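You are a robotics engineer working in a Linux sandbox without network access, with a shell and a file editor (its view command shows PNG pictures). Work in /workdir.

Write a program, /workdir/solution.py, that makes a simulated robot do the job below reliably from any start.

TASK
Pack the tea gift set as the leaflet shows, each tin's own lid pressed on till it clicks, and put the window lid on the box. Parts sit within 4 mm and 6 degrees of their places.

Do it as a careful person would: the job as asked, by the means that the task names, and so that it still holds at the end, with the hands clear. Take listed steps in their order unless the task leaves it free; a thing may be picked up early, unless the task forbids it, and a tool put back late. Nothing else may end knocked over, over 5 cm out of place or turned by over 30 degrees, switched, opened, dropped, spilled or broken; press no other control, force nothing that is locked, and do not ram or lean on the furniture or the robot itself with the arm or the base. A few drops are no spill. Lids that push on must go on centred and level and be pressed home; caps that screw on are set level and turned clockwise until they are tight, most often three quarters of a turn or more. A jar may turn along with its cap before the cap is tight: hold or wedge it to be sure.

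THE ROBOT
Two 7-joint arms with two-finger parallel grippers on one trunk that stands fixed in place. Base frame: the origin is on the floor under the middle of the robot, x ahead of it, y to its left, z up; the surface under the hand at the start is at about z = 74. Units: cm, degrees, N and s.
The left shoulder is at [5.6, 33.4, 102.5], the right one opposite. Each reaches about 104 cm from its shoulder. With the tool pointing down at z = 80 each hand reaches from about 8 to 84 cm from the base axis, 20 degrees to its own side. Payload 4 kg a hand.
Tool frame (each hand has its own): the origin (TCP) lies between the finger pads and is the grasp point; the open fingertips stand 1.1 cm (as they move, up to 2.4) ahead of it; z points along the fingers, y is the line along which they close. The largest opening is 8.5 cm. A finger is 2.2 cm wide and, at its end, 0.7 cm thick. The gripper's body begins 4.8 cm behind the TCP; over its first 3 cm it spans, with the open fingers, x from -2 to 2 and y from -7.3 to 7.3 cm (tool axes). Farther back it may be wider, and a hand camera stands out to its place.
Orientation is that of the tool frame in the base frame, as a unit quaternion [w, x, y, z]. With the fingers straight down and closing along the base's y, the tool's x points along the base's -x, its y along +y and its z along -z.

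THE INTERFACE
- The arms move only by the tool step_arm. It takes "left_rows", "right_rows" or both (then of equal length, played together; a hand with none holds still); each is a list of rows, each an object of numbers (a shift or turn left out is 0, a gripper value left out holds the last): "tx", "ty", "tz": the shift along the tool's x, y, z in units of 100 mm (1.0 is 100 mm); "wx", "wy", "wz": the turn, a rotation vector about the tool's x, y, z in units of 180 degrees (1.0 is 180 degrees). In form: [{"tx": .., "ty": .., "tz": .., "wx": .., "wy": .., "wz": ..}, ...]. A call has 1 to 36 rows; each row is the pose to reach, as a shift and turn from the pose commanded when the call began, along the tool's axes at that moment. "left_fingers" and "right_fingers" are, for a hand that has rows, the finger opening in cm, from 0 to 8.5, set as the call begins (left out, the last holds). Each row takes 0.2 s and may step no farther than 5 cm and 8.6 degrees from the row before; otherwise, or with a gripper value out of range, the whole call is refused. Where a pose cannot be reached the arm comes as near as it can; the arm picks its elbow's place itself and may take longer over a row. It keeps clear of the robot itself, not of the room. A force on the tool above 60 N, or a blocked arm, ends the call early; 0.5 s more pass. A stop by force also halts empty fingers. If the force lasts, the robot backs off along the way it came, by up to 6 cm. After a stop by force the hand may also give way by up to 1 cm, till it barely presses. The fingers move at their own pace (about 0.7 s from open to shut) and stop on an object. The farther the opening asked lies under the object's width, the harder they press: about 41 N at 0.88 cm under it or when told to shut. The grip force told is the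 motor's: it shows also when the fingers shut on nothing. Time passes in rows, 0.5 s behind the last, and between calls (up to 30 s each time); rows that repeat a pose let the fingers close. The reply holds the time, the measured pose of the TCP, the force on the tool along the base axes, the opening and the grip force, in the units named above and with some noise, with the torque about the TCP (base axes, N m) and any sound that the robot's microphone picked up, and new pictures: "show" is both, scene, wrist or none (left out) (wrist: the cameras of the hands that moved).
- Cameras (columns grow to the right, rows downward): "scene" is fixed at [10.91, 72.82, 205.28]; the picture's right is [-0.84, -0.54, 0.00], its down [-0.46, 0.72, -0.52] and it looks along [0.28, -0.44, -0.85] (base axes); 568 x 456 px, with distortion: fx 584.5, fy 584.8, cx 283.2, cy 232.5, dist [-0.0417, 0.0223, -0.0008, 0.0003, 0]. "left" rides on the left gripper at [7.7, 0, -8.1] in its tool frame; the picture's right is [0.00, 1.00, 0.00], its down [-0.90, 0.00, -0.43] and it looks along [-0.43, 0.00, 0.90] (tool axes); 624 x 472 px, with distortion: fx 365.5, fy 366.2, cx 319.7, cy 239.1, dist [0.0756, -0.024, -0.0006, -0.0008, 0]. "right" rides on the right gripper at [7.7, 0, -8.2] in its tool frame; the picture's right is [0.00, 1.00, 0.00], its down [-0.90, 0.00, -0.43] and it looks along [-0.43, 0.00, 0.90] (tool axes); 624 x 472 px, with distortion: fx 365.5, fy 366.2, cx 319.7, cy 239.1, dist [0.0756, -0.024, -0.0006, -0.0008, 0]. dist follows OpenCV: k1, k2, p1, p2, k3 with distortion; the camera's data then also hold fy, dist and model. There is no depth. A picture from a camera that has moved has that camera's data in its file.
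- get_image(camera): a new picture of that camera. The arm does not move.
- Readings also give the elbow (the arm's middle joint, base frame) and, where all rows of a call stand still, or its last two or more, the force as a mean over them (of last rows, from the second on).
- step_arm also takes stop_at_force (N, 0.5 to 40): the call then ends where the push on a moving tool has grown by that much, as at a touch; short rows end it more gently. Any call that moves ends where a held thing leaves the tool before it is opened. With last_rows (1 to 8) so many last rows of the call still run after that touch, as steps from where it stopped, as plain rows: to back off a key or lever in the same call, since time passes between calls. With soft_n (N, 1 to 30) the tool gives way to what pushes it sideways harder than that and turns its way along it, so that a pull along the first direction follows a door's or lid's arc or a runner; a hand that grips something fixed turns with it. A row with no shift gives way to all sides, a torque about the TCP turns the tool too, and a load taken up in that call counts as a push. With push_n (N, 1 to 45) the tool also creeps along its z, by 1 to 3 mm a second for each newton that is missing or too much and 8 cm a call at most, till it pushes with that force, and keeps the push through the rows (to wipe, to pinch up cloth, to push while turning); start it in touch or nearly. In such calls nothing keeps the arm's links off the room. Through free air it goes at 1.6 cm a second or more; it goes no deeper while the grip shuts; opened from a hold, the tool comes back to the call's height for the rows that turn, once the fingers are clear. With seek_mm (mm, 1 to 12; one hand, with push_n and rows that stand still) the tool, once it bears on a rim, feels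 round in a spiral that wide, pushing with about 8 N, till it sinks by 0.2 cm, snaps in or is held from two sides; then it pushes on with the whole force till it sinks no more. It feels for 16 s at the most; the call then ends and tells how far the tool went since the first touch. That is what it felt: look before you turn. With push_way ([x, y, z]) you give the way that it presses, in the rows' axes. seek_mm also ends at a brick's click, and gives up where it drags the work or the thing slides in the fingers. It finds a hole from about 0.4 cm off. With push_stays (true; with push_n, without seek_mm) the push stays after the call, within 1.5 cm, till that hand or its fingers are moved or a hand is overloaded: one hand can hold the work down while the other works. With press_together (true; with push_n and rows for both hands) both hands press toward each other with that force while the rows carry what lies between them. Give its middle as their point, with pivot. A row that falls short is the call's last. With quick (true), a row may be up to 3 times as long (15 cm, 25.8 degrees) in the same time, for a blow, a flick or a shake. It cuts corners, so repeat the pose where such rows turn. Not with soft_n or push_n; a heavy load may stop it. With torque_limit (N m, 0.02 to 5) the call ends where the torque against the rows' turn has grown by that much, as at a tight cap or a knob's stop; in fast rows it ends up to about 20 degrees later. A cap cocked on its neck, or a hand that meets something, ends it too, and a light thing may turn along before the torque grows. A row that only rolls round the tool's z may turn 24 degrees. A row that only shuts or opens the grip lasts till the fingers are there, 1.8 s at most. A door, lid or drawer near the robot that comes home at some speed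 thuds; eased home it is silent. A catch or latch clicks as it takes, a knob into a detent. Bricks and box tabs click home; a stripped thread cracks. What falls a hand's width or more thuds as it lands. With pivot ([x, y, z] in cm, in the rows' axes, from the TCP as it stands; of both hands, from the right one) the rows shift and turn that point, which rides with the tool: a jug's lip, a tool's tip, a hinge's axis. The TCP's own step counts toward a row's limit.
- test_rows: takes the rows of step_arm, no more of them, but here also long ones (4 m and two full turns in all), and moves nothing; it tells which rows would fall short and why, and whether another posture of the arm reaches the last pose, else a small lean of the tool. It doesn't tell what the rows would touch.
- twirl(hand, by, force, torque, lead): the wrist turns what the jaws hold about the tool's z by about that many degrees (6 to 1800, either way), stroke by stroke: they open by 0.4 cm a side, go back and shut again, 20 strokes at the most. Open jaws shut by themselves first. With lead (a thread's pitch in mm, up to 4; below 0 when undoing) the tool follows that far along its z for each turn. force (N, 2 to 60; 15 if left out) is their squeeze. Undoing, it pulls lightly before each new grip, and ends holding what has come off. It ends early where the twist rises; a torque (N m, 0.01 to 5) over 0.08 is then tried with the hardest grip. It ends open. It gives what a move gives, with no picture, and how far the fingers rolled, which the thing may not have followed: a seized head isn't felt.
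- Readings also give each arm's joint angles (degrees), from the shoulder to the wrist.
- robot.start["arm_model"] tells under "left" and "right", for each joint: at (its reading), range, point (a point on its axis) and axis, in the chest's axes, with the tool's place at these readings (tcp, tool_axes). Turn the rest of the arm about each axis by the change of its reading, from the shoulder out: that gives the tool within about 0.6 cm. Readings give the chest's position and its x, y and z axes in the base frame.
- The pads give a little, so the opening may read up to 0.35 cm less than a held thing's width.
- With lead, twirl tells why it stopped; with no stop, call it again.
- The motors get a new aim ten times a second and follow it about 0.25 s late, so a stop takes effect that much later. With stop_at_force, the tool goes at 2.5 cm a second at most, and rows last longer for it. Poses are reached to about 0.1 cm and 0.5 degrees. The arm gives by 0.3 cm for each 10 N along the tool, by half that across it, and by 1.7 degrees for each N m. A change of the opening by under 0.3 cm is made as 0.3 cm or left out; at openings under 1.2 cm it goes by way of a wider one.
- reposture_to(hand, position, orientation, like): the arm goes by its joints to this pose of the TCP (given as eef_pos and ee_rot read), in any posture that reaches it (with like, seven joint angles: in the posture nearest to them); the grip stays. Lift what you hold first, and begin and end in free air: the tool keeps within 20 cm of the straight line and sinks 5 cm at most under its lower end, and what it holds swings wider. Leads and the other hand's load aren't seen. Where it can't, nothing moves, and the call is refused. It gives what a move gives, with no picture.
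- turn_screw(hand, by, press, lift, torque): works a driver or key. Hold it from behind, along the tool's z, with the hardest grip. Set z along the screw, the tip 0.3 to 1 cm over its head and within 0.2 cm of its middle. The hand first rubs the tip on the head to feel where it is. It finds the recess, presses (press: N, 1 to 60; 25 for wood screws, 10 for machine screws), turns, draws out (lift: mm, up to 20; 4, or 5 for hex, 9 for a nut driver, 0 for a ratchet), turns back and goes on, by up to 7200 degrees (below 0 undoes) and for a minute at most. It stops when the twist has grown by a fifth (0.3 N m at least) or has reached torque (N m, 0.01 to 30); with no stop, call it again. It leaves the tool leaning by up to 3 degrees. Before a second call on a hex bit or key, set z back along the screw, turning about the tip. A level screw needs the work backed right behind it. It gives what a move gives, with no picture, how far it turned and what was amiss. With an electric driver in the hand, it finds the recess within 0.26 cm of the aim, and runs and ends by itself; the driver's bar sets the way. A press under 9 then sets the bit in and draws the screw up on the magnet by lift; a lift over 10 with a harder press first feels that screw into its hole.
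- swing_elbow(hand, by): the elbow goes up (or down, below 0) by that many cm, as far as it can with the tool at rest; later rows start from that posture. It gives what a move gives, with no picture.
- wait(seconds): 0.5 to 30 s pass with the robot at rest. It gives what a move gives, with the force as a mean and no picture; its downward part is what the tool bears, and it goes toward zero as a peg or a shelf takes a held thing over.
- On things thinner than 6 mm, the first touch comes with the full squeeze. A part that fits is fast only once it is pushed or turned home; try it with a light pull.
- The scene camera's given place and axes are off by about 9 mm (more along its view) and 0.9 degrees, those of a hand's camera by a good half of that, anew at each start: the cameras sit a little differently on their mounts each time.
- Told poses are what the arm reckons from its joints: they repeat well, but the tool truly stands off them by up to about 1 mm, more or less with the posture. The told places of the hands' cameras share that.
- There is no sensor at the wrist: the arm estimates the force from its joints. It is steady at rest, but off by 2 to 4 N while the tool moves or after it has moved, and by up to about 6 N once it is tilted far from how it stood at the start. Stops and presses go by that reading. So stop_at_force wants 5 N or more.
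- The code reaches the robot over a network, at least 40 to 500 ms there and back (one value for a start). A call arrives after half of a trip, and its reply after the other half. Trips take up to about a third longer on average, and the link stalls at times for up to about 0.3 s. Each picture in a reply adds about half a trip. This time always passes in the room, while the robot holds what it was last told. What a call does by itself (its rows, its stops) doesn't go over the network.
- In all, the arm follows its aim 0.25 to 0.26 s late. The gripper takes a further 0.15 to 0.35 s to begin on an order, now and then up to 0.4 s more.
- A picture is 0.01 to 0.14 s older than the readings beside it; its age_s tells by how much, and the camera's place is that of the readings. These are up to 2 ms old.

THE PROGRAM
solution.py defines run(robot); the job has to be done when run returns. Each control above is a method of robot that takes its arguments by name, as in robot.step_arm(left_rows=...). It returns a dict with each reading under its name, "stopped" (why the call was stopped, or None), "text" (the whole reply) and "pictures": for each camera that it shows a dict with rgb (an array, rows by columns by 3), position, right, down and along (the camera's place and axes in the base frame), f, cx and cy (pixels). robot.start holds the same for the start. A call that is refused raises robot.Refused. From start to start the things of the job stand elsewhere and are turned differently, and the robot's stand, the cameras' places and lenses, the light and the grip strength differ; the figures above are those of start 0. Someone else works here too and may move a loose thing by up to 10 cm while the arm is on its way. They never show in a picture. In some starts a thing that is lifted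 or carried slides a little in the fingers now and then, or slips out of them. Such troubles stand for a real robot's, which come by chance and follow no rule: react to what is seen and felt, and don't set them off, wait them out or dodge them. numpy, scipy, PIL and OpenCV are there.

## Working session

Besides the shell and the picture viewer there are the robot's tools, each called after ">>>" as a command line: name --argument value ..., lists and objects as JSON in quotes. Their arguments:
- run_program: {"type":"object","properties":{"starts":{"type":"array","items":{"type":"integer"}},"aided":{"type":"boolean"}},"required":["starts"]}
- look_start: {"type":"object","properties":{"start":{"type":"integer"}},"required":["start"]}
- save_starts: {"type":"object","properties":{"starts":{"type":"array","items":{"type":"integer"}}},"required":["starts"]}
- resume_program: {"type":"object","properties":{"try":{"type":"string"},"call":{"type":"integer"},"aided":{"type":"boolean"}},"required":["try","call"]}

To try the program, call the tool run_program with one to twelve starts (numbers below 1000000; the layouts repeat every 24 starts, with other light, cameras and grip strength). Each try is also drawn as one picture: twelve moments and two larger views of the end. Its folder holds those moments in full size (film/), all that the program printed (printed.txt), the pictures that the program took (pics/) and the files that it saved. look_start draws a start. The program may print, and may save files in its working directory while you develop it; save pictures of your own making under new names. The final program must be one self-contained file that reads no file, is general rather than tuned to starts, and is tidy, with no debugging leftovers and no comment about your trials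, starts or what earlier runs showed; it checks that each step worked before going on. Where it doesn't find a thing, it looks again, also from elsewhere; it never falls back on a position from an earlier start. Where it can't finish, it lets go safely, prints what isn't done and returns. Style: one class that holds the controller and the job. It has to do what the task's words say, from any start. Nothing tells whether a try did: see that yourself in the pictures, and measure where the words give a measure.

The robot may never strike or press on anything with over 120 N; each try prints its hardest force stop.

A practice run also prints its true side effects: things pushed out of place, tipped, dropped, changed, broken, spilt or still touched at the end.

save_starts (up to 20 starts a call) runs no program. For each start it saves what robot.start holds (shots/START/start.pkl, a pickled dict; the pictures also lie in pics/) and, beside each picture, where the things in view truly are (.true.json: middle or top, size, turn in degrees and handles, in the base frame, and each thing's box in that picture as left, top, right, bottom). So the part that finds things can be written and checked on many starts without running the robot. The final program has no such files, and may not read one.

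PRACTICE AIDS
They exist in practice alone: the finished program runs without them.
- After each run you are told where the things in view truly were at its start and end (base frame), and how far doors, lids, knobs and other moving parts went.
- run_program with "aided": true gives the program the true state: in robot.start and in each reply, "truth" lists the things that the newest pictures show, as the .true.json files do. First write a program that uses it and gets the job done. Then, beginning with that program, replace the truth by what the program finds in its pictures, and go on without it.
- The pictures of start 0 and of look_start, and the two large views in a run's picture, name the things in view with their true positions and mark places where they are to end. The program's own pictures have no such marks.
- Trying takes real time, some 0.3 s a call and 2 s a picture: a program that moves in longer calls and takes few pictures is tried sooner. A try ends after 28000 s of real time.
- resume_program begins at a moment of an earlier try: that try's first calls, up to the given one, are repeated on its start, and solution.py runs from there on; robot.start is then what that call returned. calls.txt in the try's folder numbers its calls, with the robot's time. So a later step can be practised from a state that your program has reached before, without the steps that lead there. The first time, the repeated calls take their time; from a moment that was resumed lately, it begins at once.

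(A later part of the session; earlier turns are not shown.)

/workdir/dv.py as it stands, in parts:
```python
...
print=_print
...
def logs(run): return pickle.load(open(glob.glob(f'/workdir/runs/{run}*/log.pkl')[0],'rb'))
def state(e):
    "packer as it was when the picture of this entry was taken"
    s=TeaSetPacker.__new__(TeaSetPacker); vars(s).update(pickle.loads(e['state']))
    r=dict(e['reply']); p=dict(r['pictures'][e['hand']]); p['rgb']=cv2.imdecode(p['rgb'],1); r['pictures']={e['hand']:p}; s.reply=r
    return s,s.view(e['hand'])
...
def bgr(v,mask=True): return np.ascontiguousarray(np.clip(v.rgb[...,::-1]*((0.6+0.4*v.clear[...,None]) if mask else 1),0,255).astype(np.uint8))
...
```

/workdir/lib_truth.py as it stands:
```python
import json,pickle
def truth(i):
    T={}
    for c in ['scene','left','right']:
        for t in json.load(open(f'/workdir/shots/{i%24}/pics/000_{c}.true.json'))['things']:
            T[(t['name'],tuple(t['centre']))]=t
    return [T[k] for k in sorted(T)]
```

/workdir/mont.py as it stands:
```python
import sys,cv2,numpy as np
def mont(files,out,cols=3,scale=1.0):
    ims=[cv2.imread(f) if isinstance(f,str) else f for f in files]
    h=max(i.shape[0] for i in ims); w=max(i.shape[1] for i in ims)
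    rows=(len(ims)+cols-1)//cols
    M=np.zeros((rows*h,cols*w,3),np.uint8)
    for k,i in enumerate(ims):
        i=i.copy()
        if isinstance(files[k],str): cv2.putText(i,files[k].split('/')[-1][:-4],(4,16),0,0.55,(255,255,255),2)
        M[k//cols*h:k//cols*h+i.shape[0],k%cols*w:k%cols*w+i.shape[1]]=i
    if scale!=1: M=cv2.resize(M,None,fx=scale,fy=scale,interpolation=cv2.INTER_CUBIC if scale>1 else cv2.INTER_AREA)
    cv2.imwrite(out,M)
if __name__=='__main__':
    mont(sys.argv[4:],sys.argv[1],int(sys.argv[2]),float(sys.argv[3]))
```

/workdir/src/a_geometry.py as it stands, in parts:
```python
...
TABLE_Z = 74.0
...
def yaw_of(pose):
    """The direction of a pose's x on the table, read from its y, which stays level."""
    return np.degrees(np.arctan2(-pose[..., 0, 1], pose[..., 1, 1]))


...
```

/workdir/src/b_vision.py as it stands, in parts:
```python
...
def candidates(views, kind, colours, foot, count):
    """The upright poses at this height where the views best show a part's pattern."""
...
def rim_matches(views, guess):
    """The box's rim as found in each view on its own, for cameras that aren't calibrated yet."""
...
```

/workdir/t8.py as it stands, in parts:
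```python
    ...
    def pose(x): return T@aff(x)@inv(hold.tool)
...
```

```bash
cd /workdir && sed -n 300,600p src/d_packer.py; cat src/z_dev.py; cat build.sh; cat ed.py
```

```text
            if part.packed:
                part.pose = self.place_of(part)

    def plan(self, part, target):
        """The hand and hold with which a part is best taken from where it is and put at the target, or None."""
        obstacles, plans = self.obstacles(but=part), []
        for hand, hold in itertools.product(SIDE, holds(part.kind)):
            taking, pose = best_variant(hand, part.kind, part.pose, hold, hold.width + 1.6, obstacles)
            if taking < np.inf:
                putting = best_variant(hand, part.kind, target, hold, hold.width + 0.5, obstacles)[0]
                plans.append(Record(hand=hand, hold=hold, pose=pose, cost=taking + putting + hold.cost))
        return min((plan for plan in plans if plan.cost < np.inf), key=lambda plan: plan.cost, default=None)

    def take(self, part, plan):
        """Looks at a part from close above, grips it and makes sure that it is held."""
        hand, hold = plan.hand, plan.hold
        self.travel(hand, self.aloft(plan.pose @ hold.tool), fingers=hold.width + 1.6, look=True)
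        views = [self.view(hand)]
        found = fit_widely(views, part.kind, plan.pose, (0.8, 0.8, 0, 0, 0, 0 if part.kind in ROUND else 3))
        self.note(part, found)
        if found.quality < (0.5 if looks_like(part, views, found.pose) else 0.75):
            raise RuntimeError("it isn't where it was")
        part.pose = found.pose
        self.glide(hand, self.aloft(part.pose @ hold.tool))
        if self.lower(hand, part.pose @ hold.tool):
            raise RuntimeError("the fingers met something")
        soft = part.kind == "foam"
        self.play(hand, [self.aim[hand]] * 4, fingers=hold.width - (1.8 if soft else 0.95), look=True)
        # The fingers centre and align the part; only the misses along their faces remain.
        miss = inv(part.pose @ hold.tool) @ self.tool(hand)
        hold.tool = hold.seen = hold.tool @ frame(miss[:3, 3] * (1, 0, 1), turn_of(miss) * (0, 1, 0))
        self.load = Record(part=part, hand=hand, hold=hold)
        seen = self.sight_load(self.view(hand))
        if seen is None or norm((inv(seen) @ hold.tool)[:3, 3]) > 0.7 or not (soft or abs(self.gap(hand) - hold.width) < 0.4):
            self.release(1.6)
            raise RuntimeError("the fingers didn't get it well")
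        small = part.kind not in ("foam", "cover")
        hold.tool, hold.seen = hold.tool @ frame((0, (inv(hold.tool) @ seen)[1, 3], 0)) if small else seen, seen

    def sight_load(self, view):
        """The tool's pose in the frame of the held part as a picture shows it, or None."""
        part, hand, hold = self.load.part, self.load.hand, self.load.hold
        pads = apply(hold.seen, (0, 0, 1.5))
        centre = upright(*pads[:2], FOAM_HEIGHT if part.kind == "foam" else pads[2], yaw_of(hold.seen))
        squash = strained(1 - self.gap(hand) / hold.width if part.kind == "foam" else 0)
        guess = self.tool(hand) @ inv(hold.seen) @ centre @ squash @ inv(centre)
        found = fit_widely([view], part.kind, guess, SLIDE[part.kind], centre)
        self.load.quality = found.quality
        if found.quality < 0.45:
            return None
        # A squashed thing keeps its size across the squash, which tells how far from the camera it is.
        pose, eye = found.pose @ centre, view.camera[:3, 3]
        pose[:3, :3], strain = polar(pose[:3, :3])
        pose[:3, 3] = eye + (pose[:3, 3] - eye) / np.linalg.eigvalsh(strain[:2, :2])[-1]
        return centre @ inv(pose) @ self.tool(hand)

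    def follow_load(self, view):
        """Notes how the held part has slid in the fingers since it was last seen."""
        part, hand, hold = self.load.part, self.load.hand, self.load.hold
        seen = self.sight_load(view)
        if seen is not None:
            slide = seen @ inv(hold.seen)
            if norm(apply(slide, BODY[part.kind]) - BODY[part.kind], axis=1).max() > 0.12:
                hold.tool, hold.seen = slide @ hold.tool, seen
        part.pose = self.tool(hand) @ inv(hold.tool)
        return seen is not None

    def target_edges(self, part):
        """The edges, in the box's frame, of what a part goes into or onto."""
        if part.kind in ("foam", "cover"):
            return edges_of("box", None, None)
        if part.kind == "lid":
            return edge(*ring((2.3,), 5.2, part.pocket))
        return pocket_edges(part.kind, part.pocket, SEAT_HEIGHT["foam"] + FOAM_HEIGHT)

    def vantage(self, goal, view, tool):
        """A pose above the goal, shifted so that the camera sees past its load where that goes.

        `view` was taken with the load in hand and the tool at `tool`.
        """
        part, hand = self.load.part, self.load.hand
        view, edges = past(view, [part]), self.target_edges(part)
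        shifts = grid(-12, 12, -12, 12, 1.5).reshape(-1, 3)
        poses = np.array([shifted(self.aloft(goal), shift) for shift in shifts])
        points = np.array([apply(tool @ inv(pose) @ self.box.pose, edges[:, :3]) for pose in poses])
        seen = sample(cv2.erode(view.clear, np.ones((25, 25)), borderValue=0), project(view, points))
        fixing = np.linalg.eigvalsh(np.einsum("pe,ei,ej->pij", seen, edges[:, 3:5], edges[:, 3:5]))[:, 0]
        room = clearance(poses, self.spheres(hand), self.obstacles(but=part))
        costs = (0.5 * np.minimum(strain(hand, poses), 99) + 99 * (room < 0.3) + 0.12 * norm(shifts, axis=1)
                 - 5 * np.sqrt(np.maximum(fixing, 0) / (fixing.max() + 1e-6)))
        return poses[np.argmin(costs)]

    def measure_target(self, view):
        """Measures the box and, from the place's own edges, the pose at which the load is to end."""
        part = self.load.part
        standing = [other for other in self.parts if other.packed and other is not self.foam]
        edges = [edges_of("box", None, None)]
        if self.foam.packed:
            edges += [self.target_edges(other) for other in self.parts
                      if other.kind in POCKET_SIZE and not other.packed]
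        box = fit_widely([past(view, [part, *standing])], np.vstack(edges), self.box.pose, (0.8, 0.8, 0, 0, 0, 3))
        if box.quality < 0.5:
            raise RuntimeError("the box isn't where it was")
        self.move_box(box.pose)
        if part.kind in ("foam", "cover"):
            return self.place_of(part)
        view = past(view, [part, *(other for other in standing if other.pocket != part.pocket)])
        if part.kind == "lid":
            tin = self.tins[part.tea]
            near = fit([view], "tin", tin.pose, (0.2, 0.2, 0, 0, 0, 0))
            near.pose = near.pose @ inv(tin.pose) @ box.pose
        else:
            near = fit([view], self.target_edges(part), box.pose,
                       (0.2, 0.2, 0, 0, 0, 1 if part.kind == "scoop" else 0), upright(*part.pocket, 0))
        self.note(part, near)
        if near.quality < 0.3:
            raise RuntimeError("its place isn't free")
        return near.pose @ upright(*part.pocket, SEAT_HEIGHT[part.kind])

    def dip_foam(self, target):
        """Slides the foam into the box, one end first. Tells how far to its side it has to go instead, or 0."""
        hand, hold = self.load.hand, self.load.hold
        end, rim = np.sign(hold.tool[0, 0]), RIM_HEIGHT - SEAT_HEIGHT["foam"]
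        over = end_first(target, end, rim + 0.5) @ hold.tool
        for pose in (self.aloft(over), raised(over, 0.5), over):
            self.glide(hand, pose)
        self.play(hand, [raised(over, -drop) for drop in (0.3, 0.6, 0.8, 1, 1.1, 1.1)], look=True)
        if not self.follow_load(self.view(hand)):
            raise RuntimeError("it doesn't sit well in the fingers")
        left, right = apply(inv(target) @ self.foam.pose, [(13.6 * end, 6.7, 0), (13.6 * end, -6.7, 0)])[:, 2]
        self.note(self.foam, Record(quality=left, pose=right))
        if max(left, right) > rim - 0.25:
            return 0.1 * np.sign(right - left)
        self.feel_along(hand, [pose @ hold.tool for pose in (
            end_first(target, end, 1.8), end_first(target, end, 0.5), raised(target, 0.5))])
        return 0

    def slide_scoop(self, goal):
        """Lowers the scoop short of its slot and slides it up to the slot's far end. Gives the goal from there."""
        hand, along = self.load.hand, self.box.pose[:3, 0]
        short = shifted(goal, -0.35 * along)
        self.glide(hand, self.aloft(short))
        self.lower(hand, raised(short, 0.2))
        self.feel_along(hand, [shifted(self.aim[hand], 0.6 * along)])
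        return shifted(goal, 0.2 * along)

    def put_in(self):
        """Carries the load to its place in the box, lowers it till it sits and lets it go."""
        part, hand, hold = self.load.part, self.load.hand, self.load.hold
        gripped, tool = self.view(hand), self.tool(hand)
        target = best_variant(hand, part.kind, self.place_of(part), hold, hold.width + 0.5, self.obstacles(part))[1]
        turn = inv(self.place_of(part)) @ target
        vantage = self.vantage(target @ hold.tool, gripped, tool)
        for nudge in (0, 0, 0, 0, 0) if part is self.foam else (0, 0.12, -0.12):
            self.travel(hand, vantage, look=True)
            view = self.view(hand)
            if not self.follow_load(view):
                raise RuntimeError("it doesn't sit well in the fingers")
            target = self.measure_target(view) @ turn
            goal = shifted(target @ hold.tool, nudge * np.cross((target @ hold.tool)[:3, 1], (0, 0, -1)))
            if part is self.foam:
                aside = self.dip_foam(target)
                if aside:
                    turn = turn @ frame((0, aside, 0))
                    continue
                goal = target @ hold.tool
            elif part is self.scoop:
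                goal = self.slide_scoop(goal)
            else:
                self.glide(hand, self.aloft(goal))
            self.lower(hand, raised(goal, -0.35), look=True)
            self.follow_load(self.view(hand))
            if part.pose[2, 3] - target[2, 3] < 0.4 * LEDGE_HEIGHT[part.kind]:
                self.release(0.5)
                part.pose = target
                return
        raise RuntimeError("it doesn't go into its place")

    def release(self, play):
        hand, width = self.load.hand, self.load.hold.width
        self.load = None
        self.play(hand, [self.aim[hand]] * 4, fingers=width + play)

    def set_down(self):
        """Puts the load on a free piece of the table, as near to the box as it can."""
        part, hand, hold = self.load.part, self.load.hand, self.load.hold
        spots = np.array([upright(x, y, TABLE_Z, yaw) for x, y in self.ground for yaw in range(0, 360, 30)])
        spots = spots[np.isfinite(strain(hand, spots @ hold.tool))]
        obstacles = self.obstacles(but=part)
        room = clearance(spots @ hold.tool, self.spheres(hand), obstacles)
        costs = (effort(hand, spots @ hold.tool, hold.width + 1.6, obstacles) + 4 * np.maximum(2.5 - room, 0)
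                 + 99 * (outside(apply(inv(self.box.pose), spots[:, :3, 3]), footprint("box")) < 0)
                 + 0.1 * norm(spots[:, :2, 3] - self.box.pose[:2, 3], axis=1))
        for _ in range(3):
            spot = spots[np.argmin(costs)]
            self.travel(hand, self.aloft(spot @ hold.tool))
            self.lower(hand, raised(spot @ hold.tool, -0.3))
            if self.tool(hand)[2, 3] - (spot @ hold.tool)[2, 3] < 0.9:
                break
            costs += 99 * (norm(spots[:, :2, 3] - spot[:2, 3], axis=1) < 8)
        part.pose = spot
        self.release(1.6)

    def press(self, lid, hand):
        """Presses a lid down with the shut fingers, harder and harder, till it clicks."""
        self.rise(hand)
        top = raised(lid.pose, height("lid"))
        options = []
        for tilt in (0, 7, 14, 21, 28):
            tip = Record(tool=tool_axes(0, tilt) @ frame((0.9 * (tilt > 0), 0, -tip_reach(0))))
            cost, pose = best_variant(hand, "lid", top, tip, 0, self.obstacles(lid))
            options.append((cost + 0.1 * tilt, pose @ tip.tool))
        goal = min(options, key=lambda option: option[0])[1]
        self.travel(hand, self.aloft(goal), fingers=0)
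        self.play(hand, [self.aim[hand]] * 2)
        self.lower(hand, raised(goal, -0.5))
        touch = self.aim[hand]
        for depth in np.arange(1, 4.6, 0.5):
            if self.clicked or self.reply[f"{hand}_ft_force"][2] > 45:
                break
            self.play(hand, [raised(touch, 0.25 - depth), raised(touch, -depth)])
        if not self.clicked:
            raise RuntimeError("it didn't click")

    def fetch(self, part):
        """Takes a part so that it can be put in, by way of the table where no hand can do both."""
        plan = self.plan(part, self.place_of(part))
        if plan is None:
            plan = self.plan(part, part.pose)
            if plan is None:
                raise RuntimeError("no hand reaches it")
            self.take(part, plan)
            self.set_down()
            plan = self.plan(part, self.place_of(part))
            if plan is None:
                raise RuntimeError("no hand reaches both it and its place")
        self.take(part, plan)

    def pack(self, part):
        for _ in range(ATTEMPTS):
            if part.pose is None:
                self.search(part)
            try:
                self.fetch(part)
                self.clicked = False
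                self.put_in()
                if part.kind == "lid":
                    self.press(part, self.working)
                part.packed = True
                return
            except RuntimeError as trouble:
                print(f"{part.name}: {trouble}")
                if self.load:
                    self.set_down()
                part.pose = None
        raise RuntimeError(f"the {part.name} couldn't be packed")

    def pack_all(self, parts, shown):
        """Packs parts in their order, till those that show from outside are seen at their places."""
        for _ in range(4):
            for part in parts:
                if not part.packed:
                    self.pack(part)
            self.inspect(shown)
            if all(part.packed for part in parts):
                return
        raise RuntimeError("not everything stays in its place")

    def withdraw(self):
        """Sets down what is still held and takes the hand away."""
        try:
            if self.load:
                self.set_down()
            if self.working:
                self.park(self.working)
        except RuntimeError as trouble:
            print(f"While withdrawing: {trouble}")

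    def run(self):
        try:
            self.survey()
            self.pack_all(self.parts[:-1], shown=[*self.cups, self.scoop])
            self.pack_all([self.cover], shown=[self.cover])
        except RuntimeError as trouble:
            print(f"Stopped: {trouble}")
        self.withdraw()
        missing = [part.name for part in self.parts if not part.packed]
        print(f"Not packed: {', '.join(missing)}" if missing else "The set is packed and closed.")


def run(robot):
    TeaSetPacker(robot).run()


# ---- development only
import pickle, time, traceback
np.set_printoptions(precision=2, suppress=True, linewidth=200)
NAMES = {"foam": "foam insert", "cup": "tasting cup", "scoop": "bamboo scoop", "cover": "window lid", "box": "tea set box"}
def true_of(self, part, pose):
    name = NAMES.get(part.kind) or (f"{part.tea} tea tin" if part.kind == "tin" else f"{part.tea} tin lid")
    ts = [t for t in self.reply.get("truth", []) if t["name"] == name]
    if not ts: return "?"
    mid = apply(pose, (0, 0, height(part.kind) / 2))
    t = min(ts, key=lambda t: norm(mid - t["centre"]))
    e = mid - t["centre"]
    s = f"{e}"
    if part.kind not in ROUND: s += f" dyaw {(yaw_of(pose) - t['yaw'] + 90) % 180 - 90:.1f}"
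    return s + f" tilt {np.degrees(np.arccos(min(pose[2,2],1))):.1f}/{t['tilt']}"
_print = print
def print(*a, **k):
    _print(*a, **k)
    if "file" not in k: _print("!!", *a, file=DEVLOG, flush=True)
DEVLOG = None
class Dev(TeaSetPacker):
    def __init__(self, robot):
        self.log = []; self.n = 0
        super().__init__(robot)
    def say(self, *a): print(f"[{self.n} {self.reply['time']:.0f}]", *a, file=DEVLOG, flush=True)
    def play(self, hand, poses, fingers=None, look=False, **options):
        try:
            return super().play(hand, poses, fingers, look, **options)
        finally:
            r = self.reply
            if "left the tool" in (r["stopped"] or ""): self.say("  DROP", [(t["name"], t["centre"], t["tilt"]) for t in r.get("truth", []) if t["tilt"] > 2 or norm(np.subtract(t["centre"], self.tool(hand)[:3, 3])[:2]) < 7])
            extra = {k: v for k, v in r.items() if k not in self.robot.start and "joints allow" not in k and "mean" not in k and k != "truth" and "stopped" not in k}
            e = self.tool(hand)[:3, 3] - poses[-1][:3, 3]
            if extra or r["stopped"] or (norm(e) > 0.3 and self.gap(hand) > 0.5):
                self.say("   ", hand, "at", self.tool(hand)[:3, 3], "e", e, "F", r[hand + "_ft_force"], (r["stopped"] or "").replace("the force on the tool changed by as much as was asked; the commanded pose now lies on the row's line, as far along as the tool got", "touch")[28:150], extra or "")
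    def view(self, hand):
        if not self.log or self.log[-1]["n"] != self.n:
            r = dict(self.reply); p = dict(r["pictures"][hand]); p["rgb"] = cv2.imencode(".jpg", p["rgb"], [1, 96, cv2.IMWRITE_JPEG_SAMPLING_FACTOR, cv2.IMWRITE_JPEG_SAMPLING_FACTOR_444])[1]; r["pictures"] = {hand: p}
            state = {k: v for k, v in vars(self).items() if k not in ("robot", "reply", "log", "nudges")}
            self.log.append(dict(n=self.n, hand=hand, reply=r, state=pickle.dumps(state)))
        return super().view(hand)
    def calibrate(self, hand, views):
        super().calibrate(hand, views)
        self.say("calib", hand, self.correction[hand], true_of(self, self.box, self.box.pose))
    def take(self, part, plan):
        self.say("TAKE", part.name, plan.hand, "tilt", plan.hold.tilt, "from", part.pose[:3, 3], f"cost {plan.cost:.1f}")
        super().take(part, plan)
    def sight_load(self, view):
        seen = super().sight_load(view); part, hand, hold = self.load.part, self.load.hand, self.load.hold
        if seen is None: self.say("  load NOT SEEN", f"q {self.load.quality:.2f}", "gap", self.gap(hand), true_of(self, part, self.tool(hand) @ inv(hold.tool))); return seen
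        d = hold.seen @ inv(seen)
        self.say("  load q", f"{self.load.quality:.2f}", "moved", d[:3, 3], turn_of(d).round(1), "| fit", true_of(self, part, self.tool(hand) @ inv(seen)), "| before", true_of(self, part, self.tool(hand) @ inv(hold.tool)), "gap", self.gap(hand))
        return seen
    def note(self, part, found):
        if np.ndim(found.pose) == 0: return self.say("  dip", f"{found.quality:.2f} {found.pose:.2f}", "T", self.reply[self.load.hand + "_ft_torque"], self.reply[self.load.hand + "_ft_force"])
        self.say("  note", part.name, f"q {found.quality:.2f}", (found.pose - part.pose)[:3, 3] if not self.load else "", f"tilt {np.degrees(np.arccos(min(1, found.pose[2, 2]))):.1f}")
    def call(self, control, **arguments):
        self.n += 1
        super().call(control, **arguments)
        if "position" in arguments:
            h = arguments["hand"]; e = self.tool(h)[:3, 3] - arguments["position"]
            if norm(e) > 0.2 or self.reply["stopped"] or abs(self.reply[h + "_joint angles"][0]) > 60: self.say("  swing", h, e, self.reply[h + "_joint angles"], self.reply["stopped"])
    def take_stock(self, views, lost=None):
        super().take_stock(views, lost)
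        self.say("STOCK", "box", true_of(self, self.box, self.box.pose), "missing", [p.name for p in self.parts if p.pose is None], "lost", lost and lost.pose is not None and (lost.name, lost.pose[:3, 3], round(np.degrees(np.arccos(min(1, lost.pose[2, 2]))), 1)))
    def release(self, play):
        part = self.load.part; super().release(play)
        if part.kind == "scoop": self.reply = {**self.reply, "truth": self.robot.get_image(camera=self.working).get("truth", [])}; self.say("  scoop rests", [(t["centre"], t["tilt"]) for t in self.reply["truth"] if "scoop" in t["name"]])
    def measure_target(self, view):
        t = super().measure_target(view); part = self.load.part
        s = ""
        if part.kind == "lid": s = true_of(self, self.tins[part.tea], raised(t, -4.3))
        elif part.kind in POCKET_SIZE: s = true_of(self, self.foam, t @ upright(*np.negative(part.pocket), 0.4 - SEAT_HEIGHT[part.kind]))
        self.say("  target box-true", true_of(self, self.box, self.box.pose), "| local", (t - self.place_of(part))[:2, 3], "| local-true", s)
        return t
def run(robot):
    global DEVLOG
    DEVLOG = open("dev.txt", "w")
    packer = Dev(robot)
    try:
        packer.run()
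    except Exception:
        traceback.print_exc(file=__import__("sys").stdout)
    packer.say("END", [p.name for p in packer.parts if not p.packed], f"cpu {time.process_time():.0f}")
    pickle.dump(packer.log, open("log.pkl", "wb"))
#!/bin/bash
cd /workdir; cat src/a_*.py src/b_*.py src/c_*.py src/d_*.py > solution.py
[ "$1" = dev ] && cat src/z_dev.py >> solution.py
python3 -c "import ast;ast.parse(open('solution.py').read())"; wc -l solution.py
A,B,C,D,Z=['/workdir/src/'+n for n in ('a_geometry.py','b_vision.py','c_planning.py','d_packer.py','z_dev.py')]
def sub(f,a,b):
    s=open(f).read(); assert s.count(a)==1,(f,a,s.count(a)); open(f,'w').write(s.replace(a,b))
def cut(f,a,b,new):
    "replace from the start of a up to the start of b"
    s=open(f).read(); assert s.count(a)==1,(a,s.count(a)); i=s.index(a); j=s.index(b,i); open(f,'w').write(s[:i]+new+s[j:])
```

```bash
cd /workdir && cat dv.py; cat resume.py; cat t13.py; cat t15.py; ls runs/025_start128 runs/025_start128/pics | head -40
```

```text
import pickle,sys,glob,time
SRC=''.join(open(f).read() for f in sorted(glob.glob('/workdir/src/[a-y]_*.py')))+open('/workdir/src/z_dev.py').read()
exec(SRC)
print=_print
from mont import mont
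def logs(run): return pickle.load(open(glob.glob(f'/workdir/runs/{run}*/log.pkl')[0],'rb'))
def state(e):
    "packer as it was when the picture of this entry was taken"
    s=TeaSetPacker.__new__(TeaSetPacker); vars(s).update(pickle.loads(e['state']))
    r=dict(e['reply']); p=dict(r['pictures'][e['hand']]); p['rgb']=cv2.imdecode(p['rgb'],1); r['pictures']={e['hand']:p}; s.reply=r
    return s,s.view(e['hand'])
def entry(L,n): return state([e for e in L if e['n']==n][0])
def bgr(v,mask=True): return np.ascontiguousarray(np.clip(v.rgb[...,::-1]*((0.6+0.4*v.clear[...,None]) if mask else 1),0,255).astype(np.uint8))
def draw(im,v,pts,c=(0,255,0),r=8):
    for p in np.clip(project(v,pts),-2000,2000): cv2.circle(im,(int(round(p[0]*8)),int(round(p[1]*8))),r,c,-1,cv2.LINE_AA,3)
def model(im,v,kind,pose,c=(0,255,0)): draw(im,v,apply(pose,(edges_of(kind,v,pose) if isinstance(kind,str) else kind)[:,:3]),c)
def surveys(only=None):
    "yields (name, {hand: [replies: 4 overview + 3 close]}, truth list)"
    from lib_truth import truth
    seen=set()
    for f in sorted(glob.glob('/workdir/runs/*/log.pkl'),reverse=True):
        name=f.split('/')[-2]; n=int(name.split('start')[1])
        if n in seen or int(name[:3])<15 or (only and n not in only): continue
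        L=pickle.load(open(f,'rb')); S={}
        for h in SIDE:
            es=[e for e in L if e['hand']==h][:7]
            if len(es)<7 or es[0]['n']>40 or abs(es[0]['reply'][h+'_eef_pos'][2]-111.3)>1: continue
            S[h]=[]
            for e in es:
                r=dict(e['reply']); p=dict(r['pictures'][h]); p['rgb']=cv2.imdecode(p['rgb'],1); r['pictures']={h:p}; S[h].append(r)
        if not S or L[0]['n']>10: continue
        seen.add(n); yield name,S,truth(n)
    for i in (0,1,2,3,5,7,11,13,17,19,21,22):
        if only and i not in only: continue
        X=pickle.load(open(f'/workdir/runs/008_start{i}/shots.pkl','rb'))
        yield f'008_start{i}',{h:[r for t,hh,r in X if hh==h] for h in SIDE},truth(i)
def offline():
    s=TeaSetPacker.__new__(TeaSetPacker)
    s.tool=lambda h: TeaSetPacker.tool(s,h)
    class R: start={f'{h}_{k}':v for h in SIDE for k,v in (('ee_rot',[0,0,1,0]),('eef_pos',[50,0,100]))}
    TeaSetPacker.__init__(s,R); return s
def view_of(s,r,h): s.reply=r; return s.view(h)
"""usage: resume.py RUN N exp.py -> solution.py that restores the packer's state at picture N and runs exp(self)"""
import sys,base64,zlib,subprocess,pickle,glob
run,n,exp=sys.argv[1],int(sys.argv[2]),sys.argv[3]
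L=pickle.load(open(glob.glob(f'/workdir/runs/{run}*/log.pkl')[0],'rb'))
st=[e for e in L if e['n']==n][0]['state']
subprocess.run(['./build.sh','dev'])
open('solution.py','a').write(f'''
import base64,zlib
{open(exp).read()}
def run(robot):
    global DEVLOG
    DEVLOG = open("dev.txt", "w")
    packer = Dev(robot)
    vars(packer).update(pickle.loads(zlib.decompress(base64.b64decode({base64.b64encode(zlib.compress(st))!r}))))
    try:
        exp(packer)
    except Exception:
        traceback.print_exc(file=__import__("sys").stdout)
    pickle.dump(packer.log, open("log.pkl", "wb"))
''')
from dv import *
rng=np.random.default_rng(1)
extra=float(sys.argv[1])
for name,S,T in surveys():
    box=[t for t in T if t['name']=='tea set box'][0]
    for h in S:
        s=offline()
        err=frame(rng.normal(0,extra,3),rng.normal(0,extra,3))
        V=[view_of(s,r,h) for r in S[h]]
        for v in V: v.told=v.told@err; set_camera(v,np.zeros(7))
        it=iter(V[4:]); s.look_from=lambda *a: next(it)
        def no(*a): raise RuntimeError('again')
        s.overview=no
        t0=time.time()
        try:
            s.calibrate(h,V[:4]); c=s.correction[h]
            print(name,h,'cam',c,'box',s.box.pose[:2,3]-box['centre'][:2],f"{(yaw_of(s.box.pose)-box['yaw']+90)%180-90:.1f}",f'{time.time()-t0:.1f}s')
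        except (RuntimeError,StopIteration) as e: print(name,h,'FAIL',e,err[:3,3],turn_of(err))
"usage: t15.py gainR,gainG,gainB[,blur] [starts]  offline survey with a synthetic camera change"
from dv import *
def name_of(p): return NAMES.get(p.kind) or (f"{p.tea} tea tin" if p.kind=="tin" else f"{p.tea} tin lid")
g=[float(x) for x in sys.argv[1].split(',')]; gain=np.array(g[:3]); blur=g[3] if len(g)>3 else 0
good=0
for name,S,T in surveys([int(a) for a in sys.argv[2:]]):
    if len(S)<2: continue
    s=offline(); views=[]; out=[]
    try:
        for h in S:
            R=S[h]
            if abs(R[0][h+'_eef_pos'][1])>30: R=[R[1],R[0]]+R[2:]
            for r in R:
                p=r['pictures'][h]; im=p['rgb'].astype(np.float32)
                if blur: im=cv2.GaussianBlur(im,(0,0),blur)
                p['rgb']=np.clip(im*gain,0,255).astype(np.uint8)
            V=[view_of(s,r,h) for r in R]
            it=iter(V[4:]); s.look_from=lambda *a: next(it)
            s.calibrate(h,V[:4]); views+=V[:4]
    except Exception as e: print(name,'CALIB',repr(e)); continue
    order=s.find(s.leaflet,views) and read_order(views,s.leaflet.pose)
    if order!=list(TEA_COLOUR): out.append(f'leaflet {order}')
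    s.take_stock(views)
    for p in s.parts:
        if p.pose is None: out.append(p.name+' MISSING'); continue
        e=min([norm(p.pose[:2,3]-t['centre'][:2]) for t in T if t['name']==name_of(p)]+[99])
        q=fit(views,p.kind,p.pose,(0.2,0.2,0,0,0,0)).quality
        if (e>0.4 and not (e>5 and q>0.8)) or q<0.55: out.append(f'{p.name} e{e:.1f} q{q:.2f}')
    if out: print(name,out,flush=True)
    else: good+=1
print(sys.argv[1],'good',good)
runs/025_start128:
calls.txt
dev.txt
film
film.png
log.pkl
pics
printed.txt
solution.py

runs/025_start128/pics:
000_left.json
000_left.png
000_right.json
000_right.png
000_scene.json
000_scene.png
006_left.json
006_left.png
010_left.json
010_left.png
012_left.json
012_left.png
015_left.json
015_left.png
016_left.json
016_left.png
018_left.json
018_left.png
019_left.json
019_left.png
024_right.json
024_right.png
028_right.json
028_right.png
030_right.json
030_right.png
033_right.json
033_right.png
034_right.json
```

```bash
cd /workdir && cat > /tmp/a.py <<'E'
import sys; sys.path.insert(0,'/workdir')
from dv import *
from lib_truth import truth
L=logs('025_start128')
print([(e['n'],e['hand']) for e in L])
for t in truth(128): print(t['name'],t['centre'],t['yaw'])
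ims=[]
V=[]
for e in L:
    if e['hand']=='right':
        s,v=state(e); V.append(v); ims.append(bgr(v)); print(e['n'],s.table_rgb,s.reply['right_eef_pos'],s.reply['right_joint angles'], s.box.pose[:3,3])
G=candidates(V[:4],'box',('yellow',),TABLE_Z,6)+[s.box.pose]
for g in G: print(g[:3,3],yaw_of(g),[len(m[1]) for m in rim_matches(V[:4],g)])
import os; os.system('rm -f view/a.png')
cv2.imwrite('view/a.png',np.vstack([np.hstack(ims[:3]),np.hstack((ims[3:]+[ims[0]*0]*3)[:3])]))
E
python3 /tmp/a.py
```

```text
[(4, 'left'), (6, 'left'), (8, 'left'), (10, 'left'), (11, 'left'), (12, 'left'), (13, 'left'), (16, 'right'), (18, 'right'), (20, 'right'), (22, 'right'), (23, 'right'), (24, 'right')]
bamboo scoop [46.6, -29.2, 74.9] -95.0
foam insert [64.8, 50.6, 75.2] -177.0
jasmine tea tin [37.8, -6.4, 76.6] -84.0
jasmine tin lid [73.3, 33.6, 74.6] -94.0
oolong tea tin [39.3, 33.7, 76.6] 76.0
oolong tin lid [49.4, -7.8, 74.6] -72.0
rose tea tin [69.5, -17.4, 76.6] 18.0
rose tin lid [47.5, 18.2, 74.6] -175.0
smoked tea tin [64.7, 28.3, 76.6] -61.0
smoked tin lid [54.0, -19.8, 74.6] -76.0
tasting cup [49.4, 27.3, 75.9] -172.0
tasting cup [77.3, -20.3, 75.9] -129.0
tasting cup [82.2, 33.1, 75.9] 178.0
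tea set box [64.6, 6.3, 76.0] -101.0
window lid [65.5, -39.8, 77.2] 179.0
16 {'left': array([ 79,  91, 109], dtype=uint8), 'right': array([132, 146, 165], dtype=uint8)} [38.62, -12.99, 111.26] [-17.1, -6.1, -55.3, 102.7, 12.3, 61.1, -43.0] [64.49  6.38 74.  ]
18 {'left': array([ 79,  91, 109], dtype=uint8), 'right': array([132, 146, 166], dtype=uint8)} [38.61, -45.01, 111.26] [-32.6, -11.5, -0.2, 109.8, -15.4, 60.6, 37.4] [64.49  6.38 74.  ]
20 {'left': array([ 79,  91, 109], dtype=uint8), 'right': array([132, 146, 166], dtype=uint8)} [68.57, -45.04, 111.32] [-6.7, 27.1, 13.0, 64.6, -14.7, 64.5, 20.2] [64.49  6.38 74.  ]
22 {'left': array([ 79,  91, 109], dtype=uint8), 'right': array([132, 146, 166], dtype=uint8)} [68.55, -13.0, 111.3] [17.6, 31.6, -8.9, 57.1, 15.9, 68.8, -27.2] [64.49  6.38 74.  ]
23 {'left': array([ 79,  91, 109], dtype=uint8), 'right': array([132, 146, 166], dtype=uint8)} [63.14, 6.47, 101.8] [39.2, 64.7, 0.2, 3.5, 10.8, 107.8, -69.2] [64.49  6.38 74.  ]
24 {'left': array([ 79,  91, 109], dtype=uint8), 'right': array([132, 146, 166], dtype=uint8)} [61.95, 2.91, 93.14] [18.6, 46.6, -24.4, 63.0, 14.4, 59.6, 14.0] [64.49  6.38 74.  ]
[63.5  6.  74. ] 78.0 [183, 15, 188]
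[62.5  1.5 74. ] 78.0 []
[64.5 11.5 74. ] 78.0 []
[61.5 -3.  74. ] 78.0 []
[71.5 11.  74. ] 168.0 []
[65.  14.5 74. ] 78.0 []
[64.49  6.38 74.  ] 78.67370845465241 [183, 188]
```

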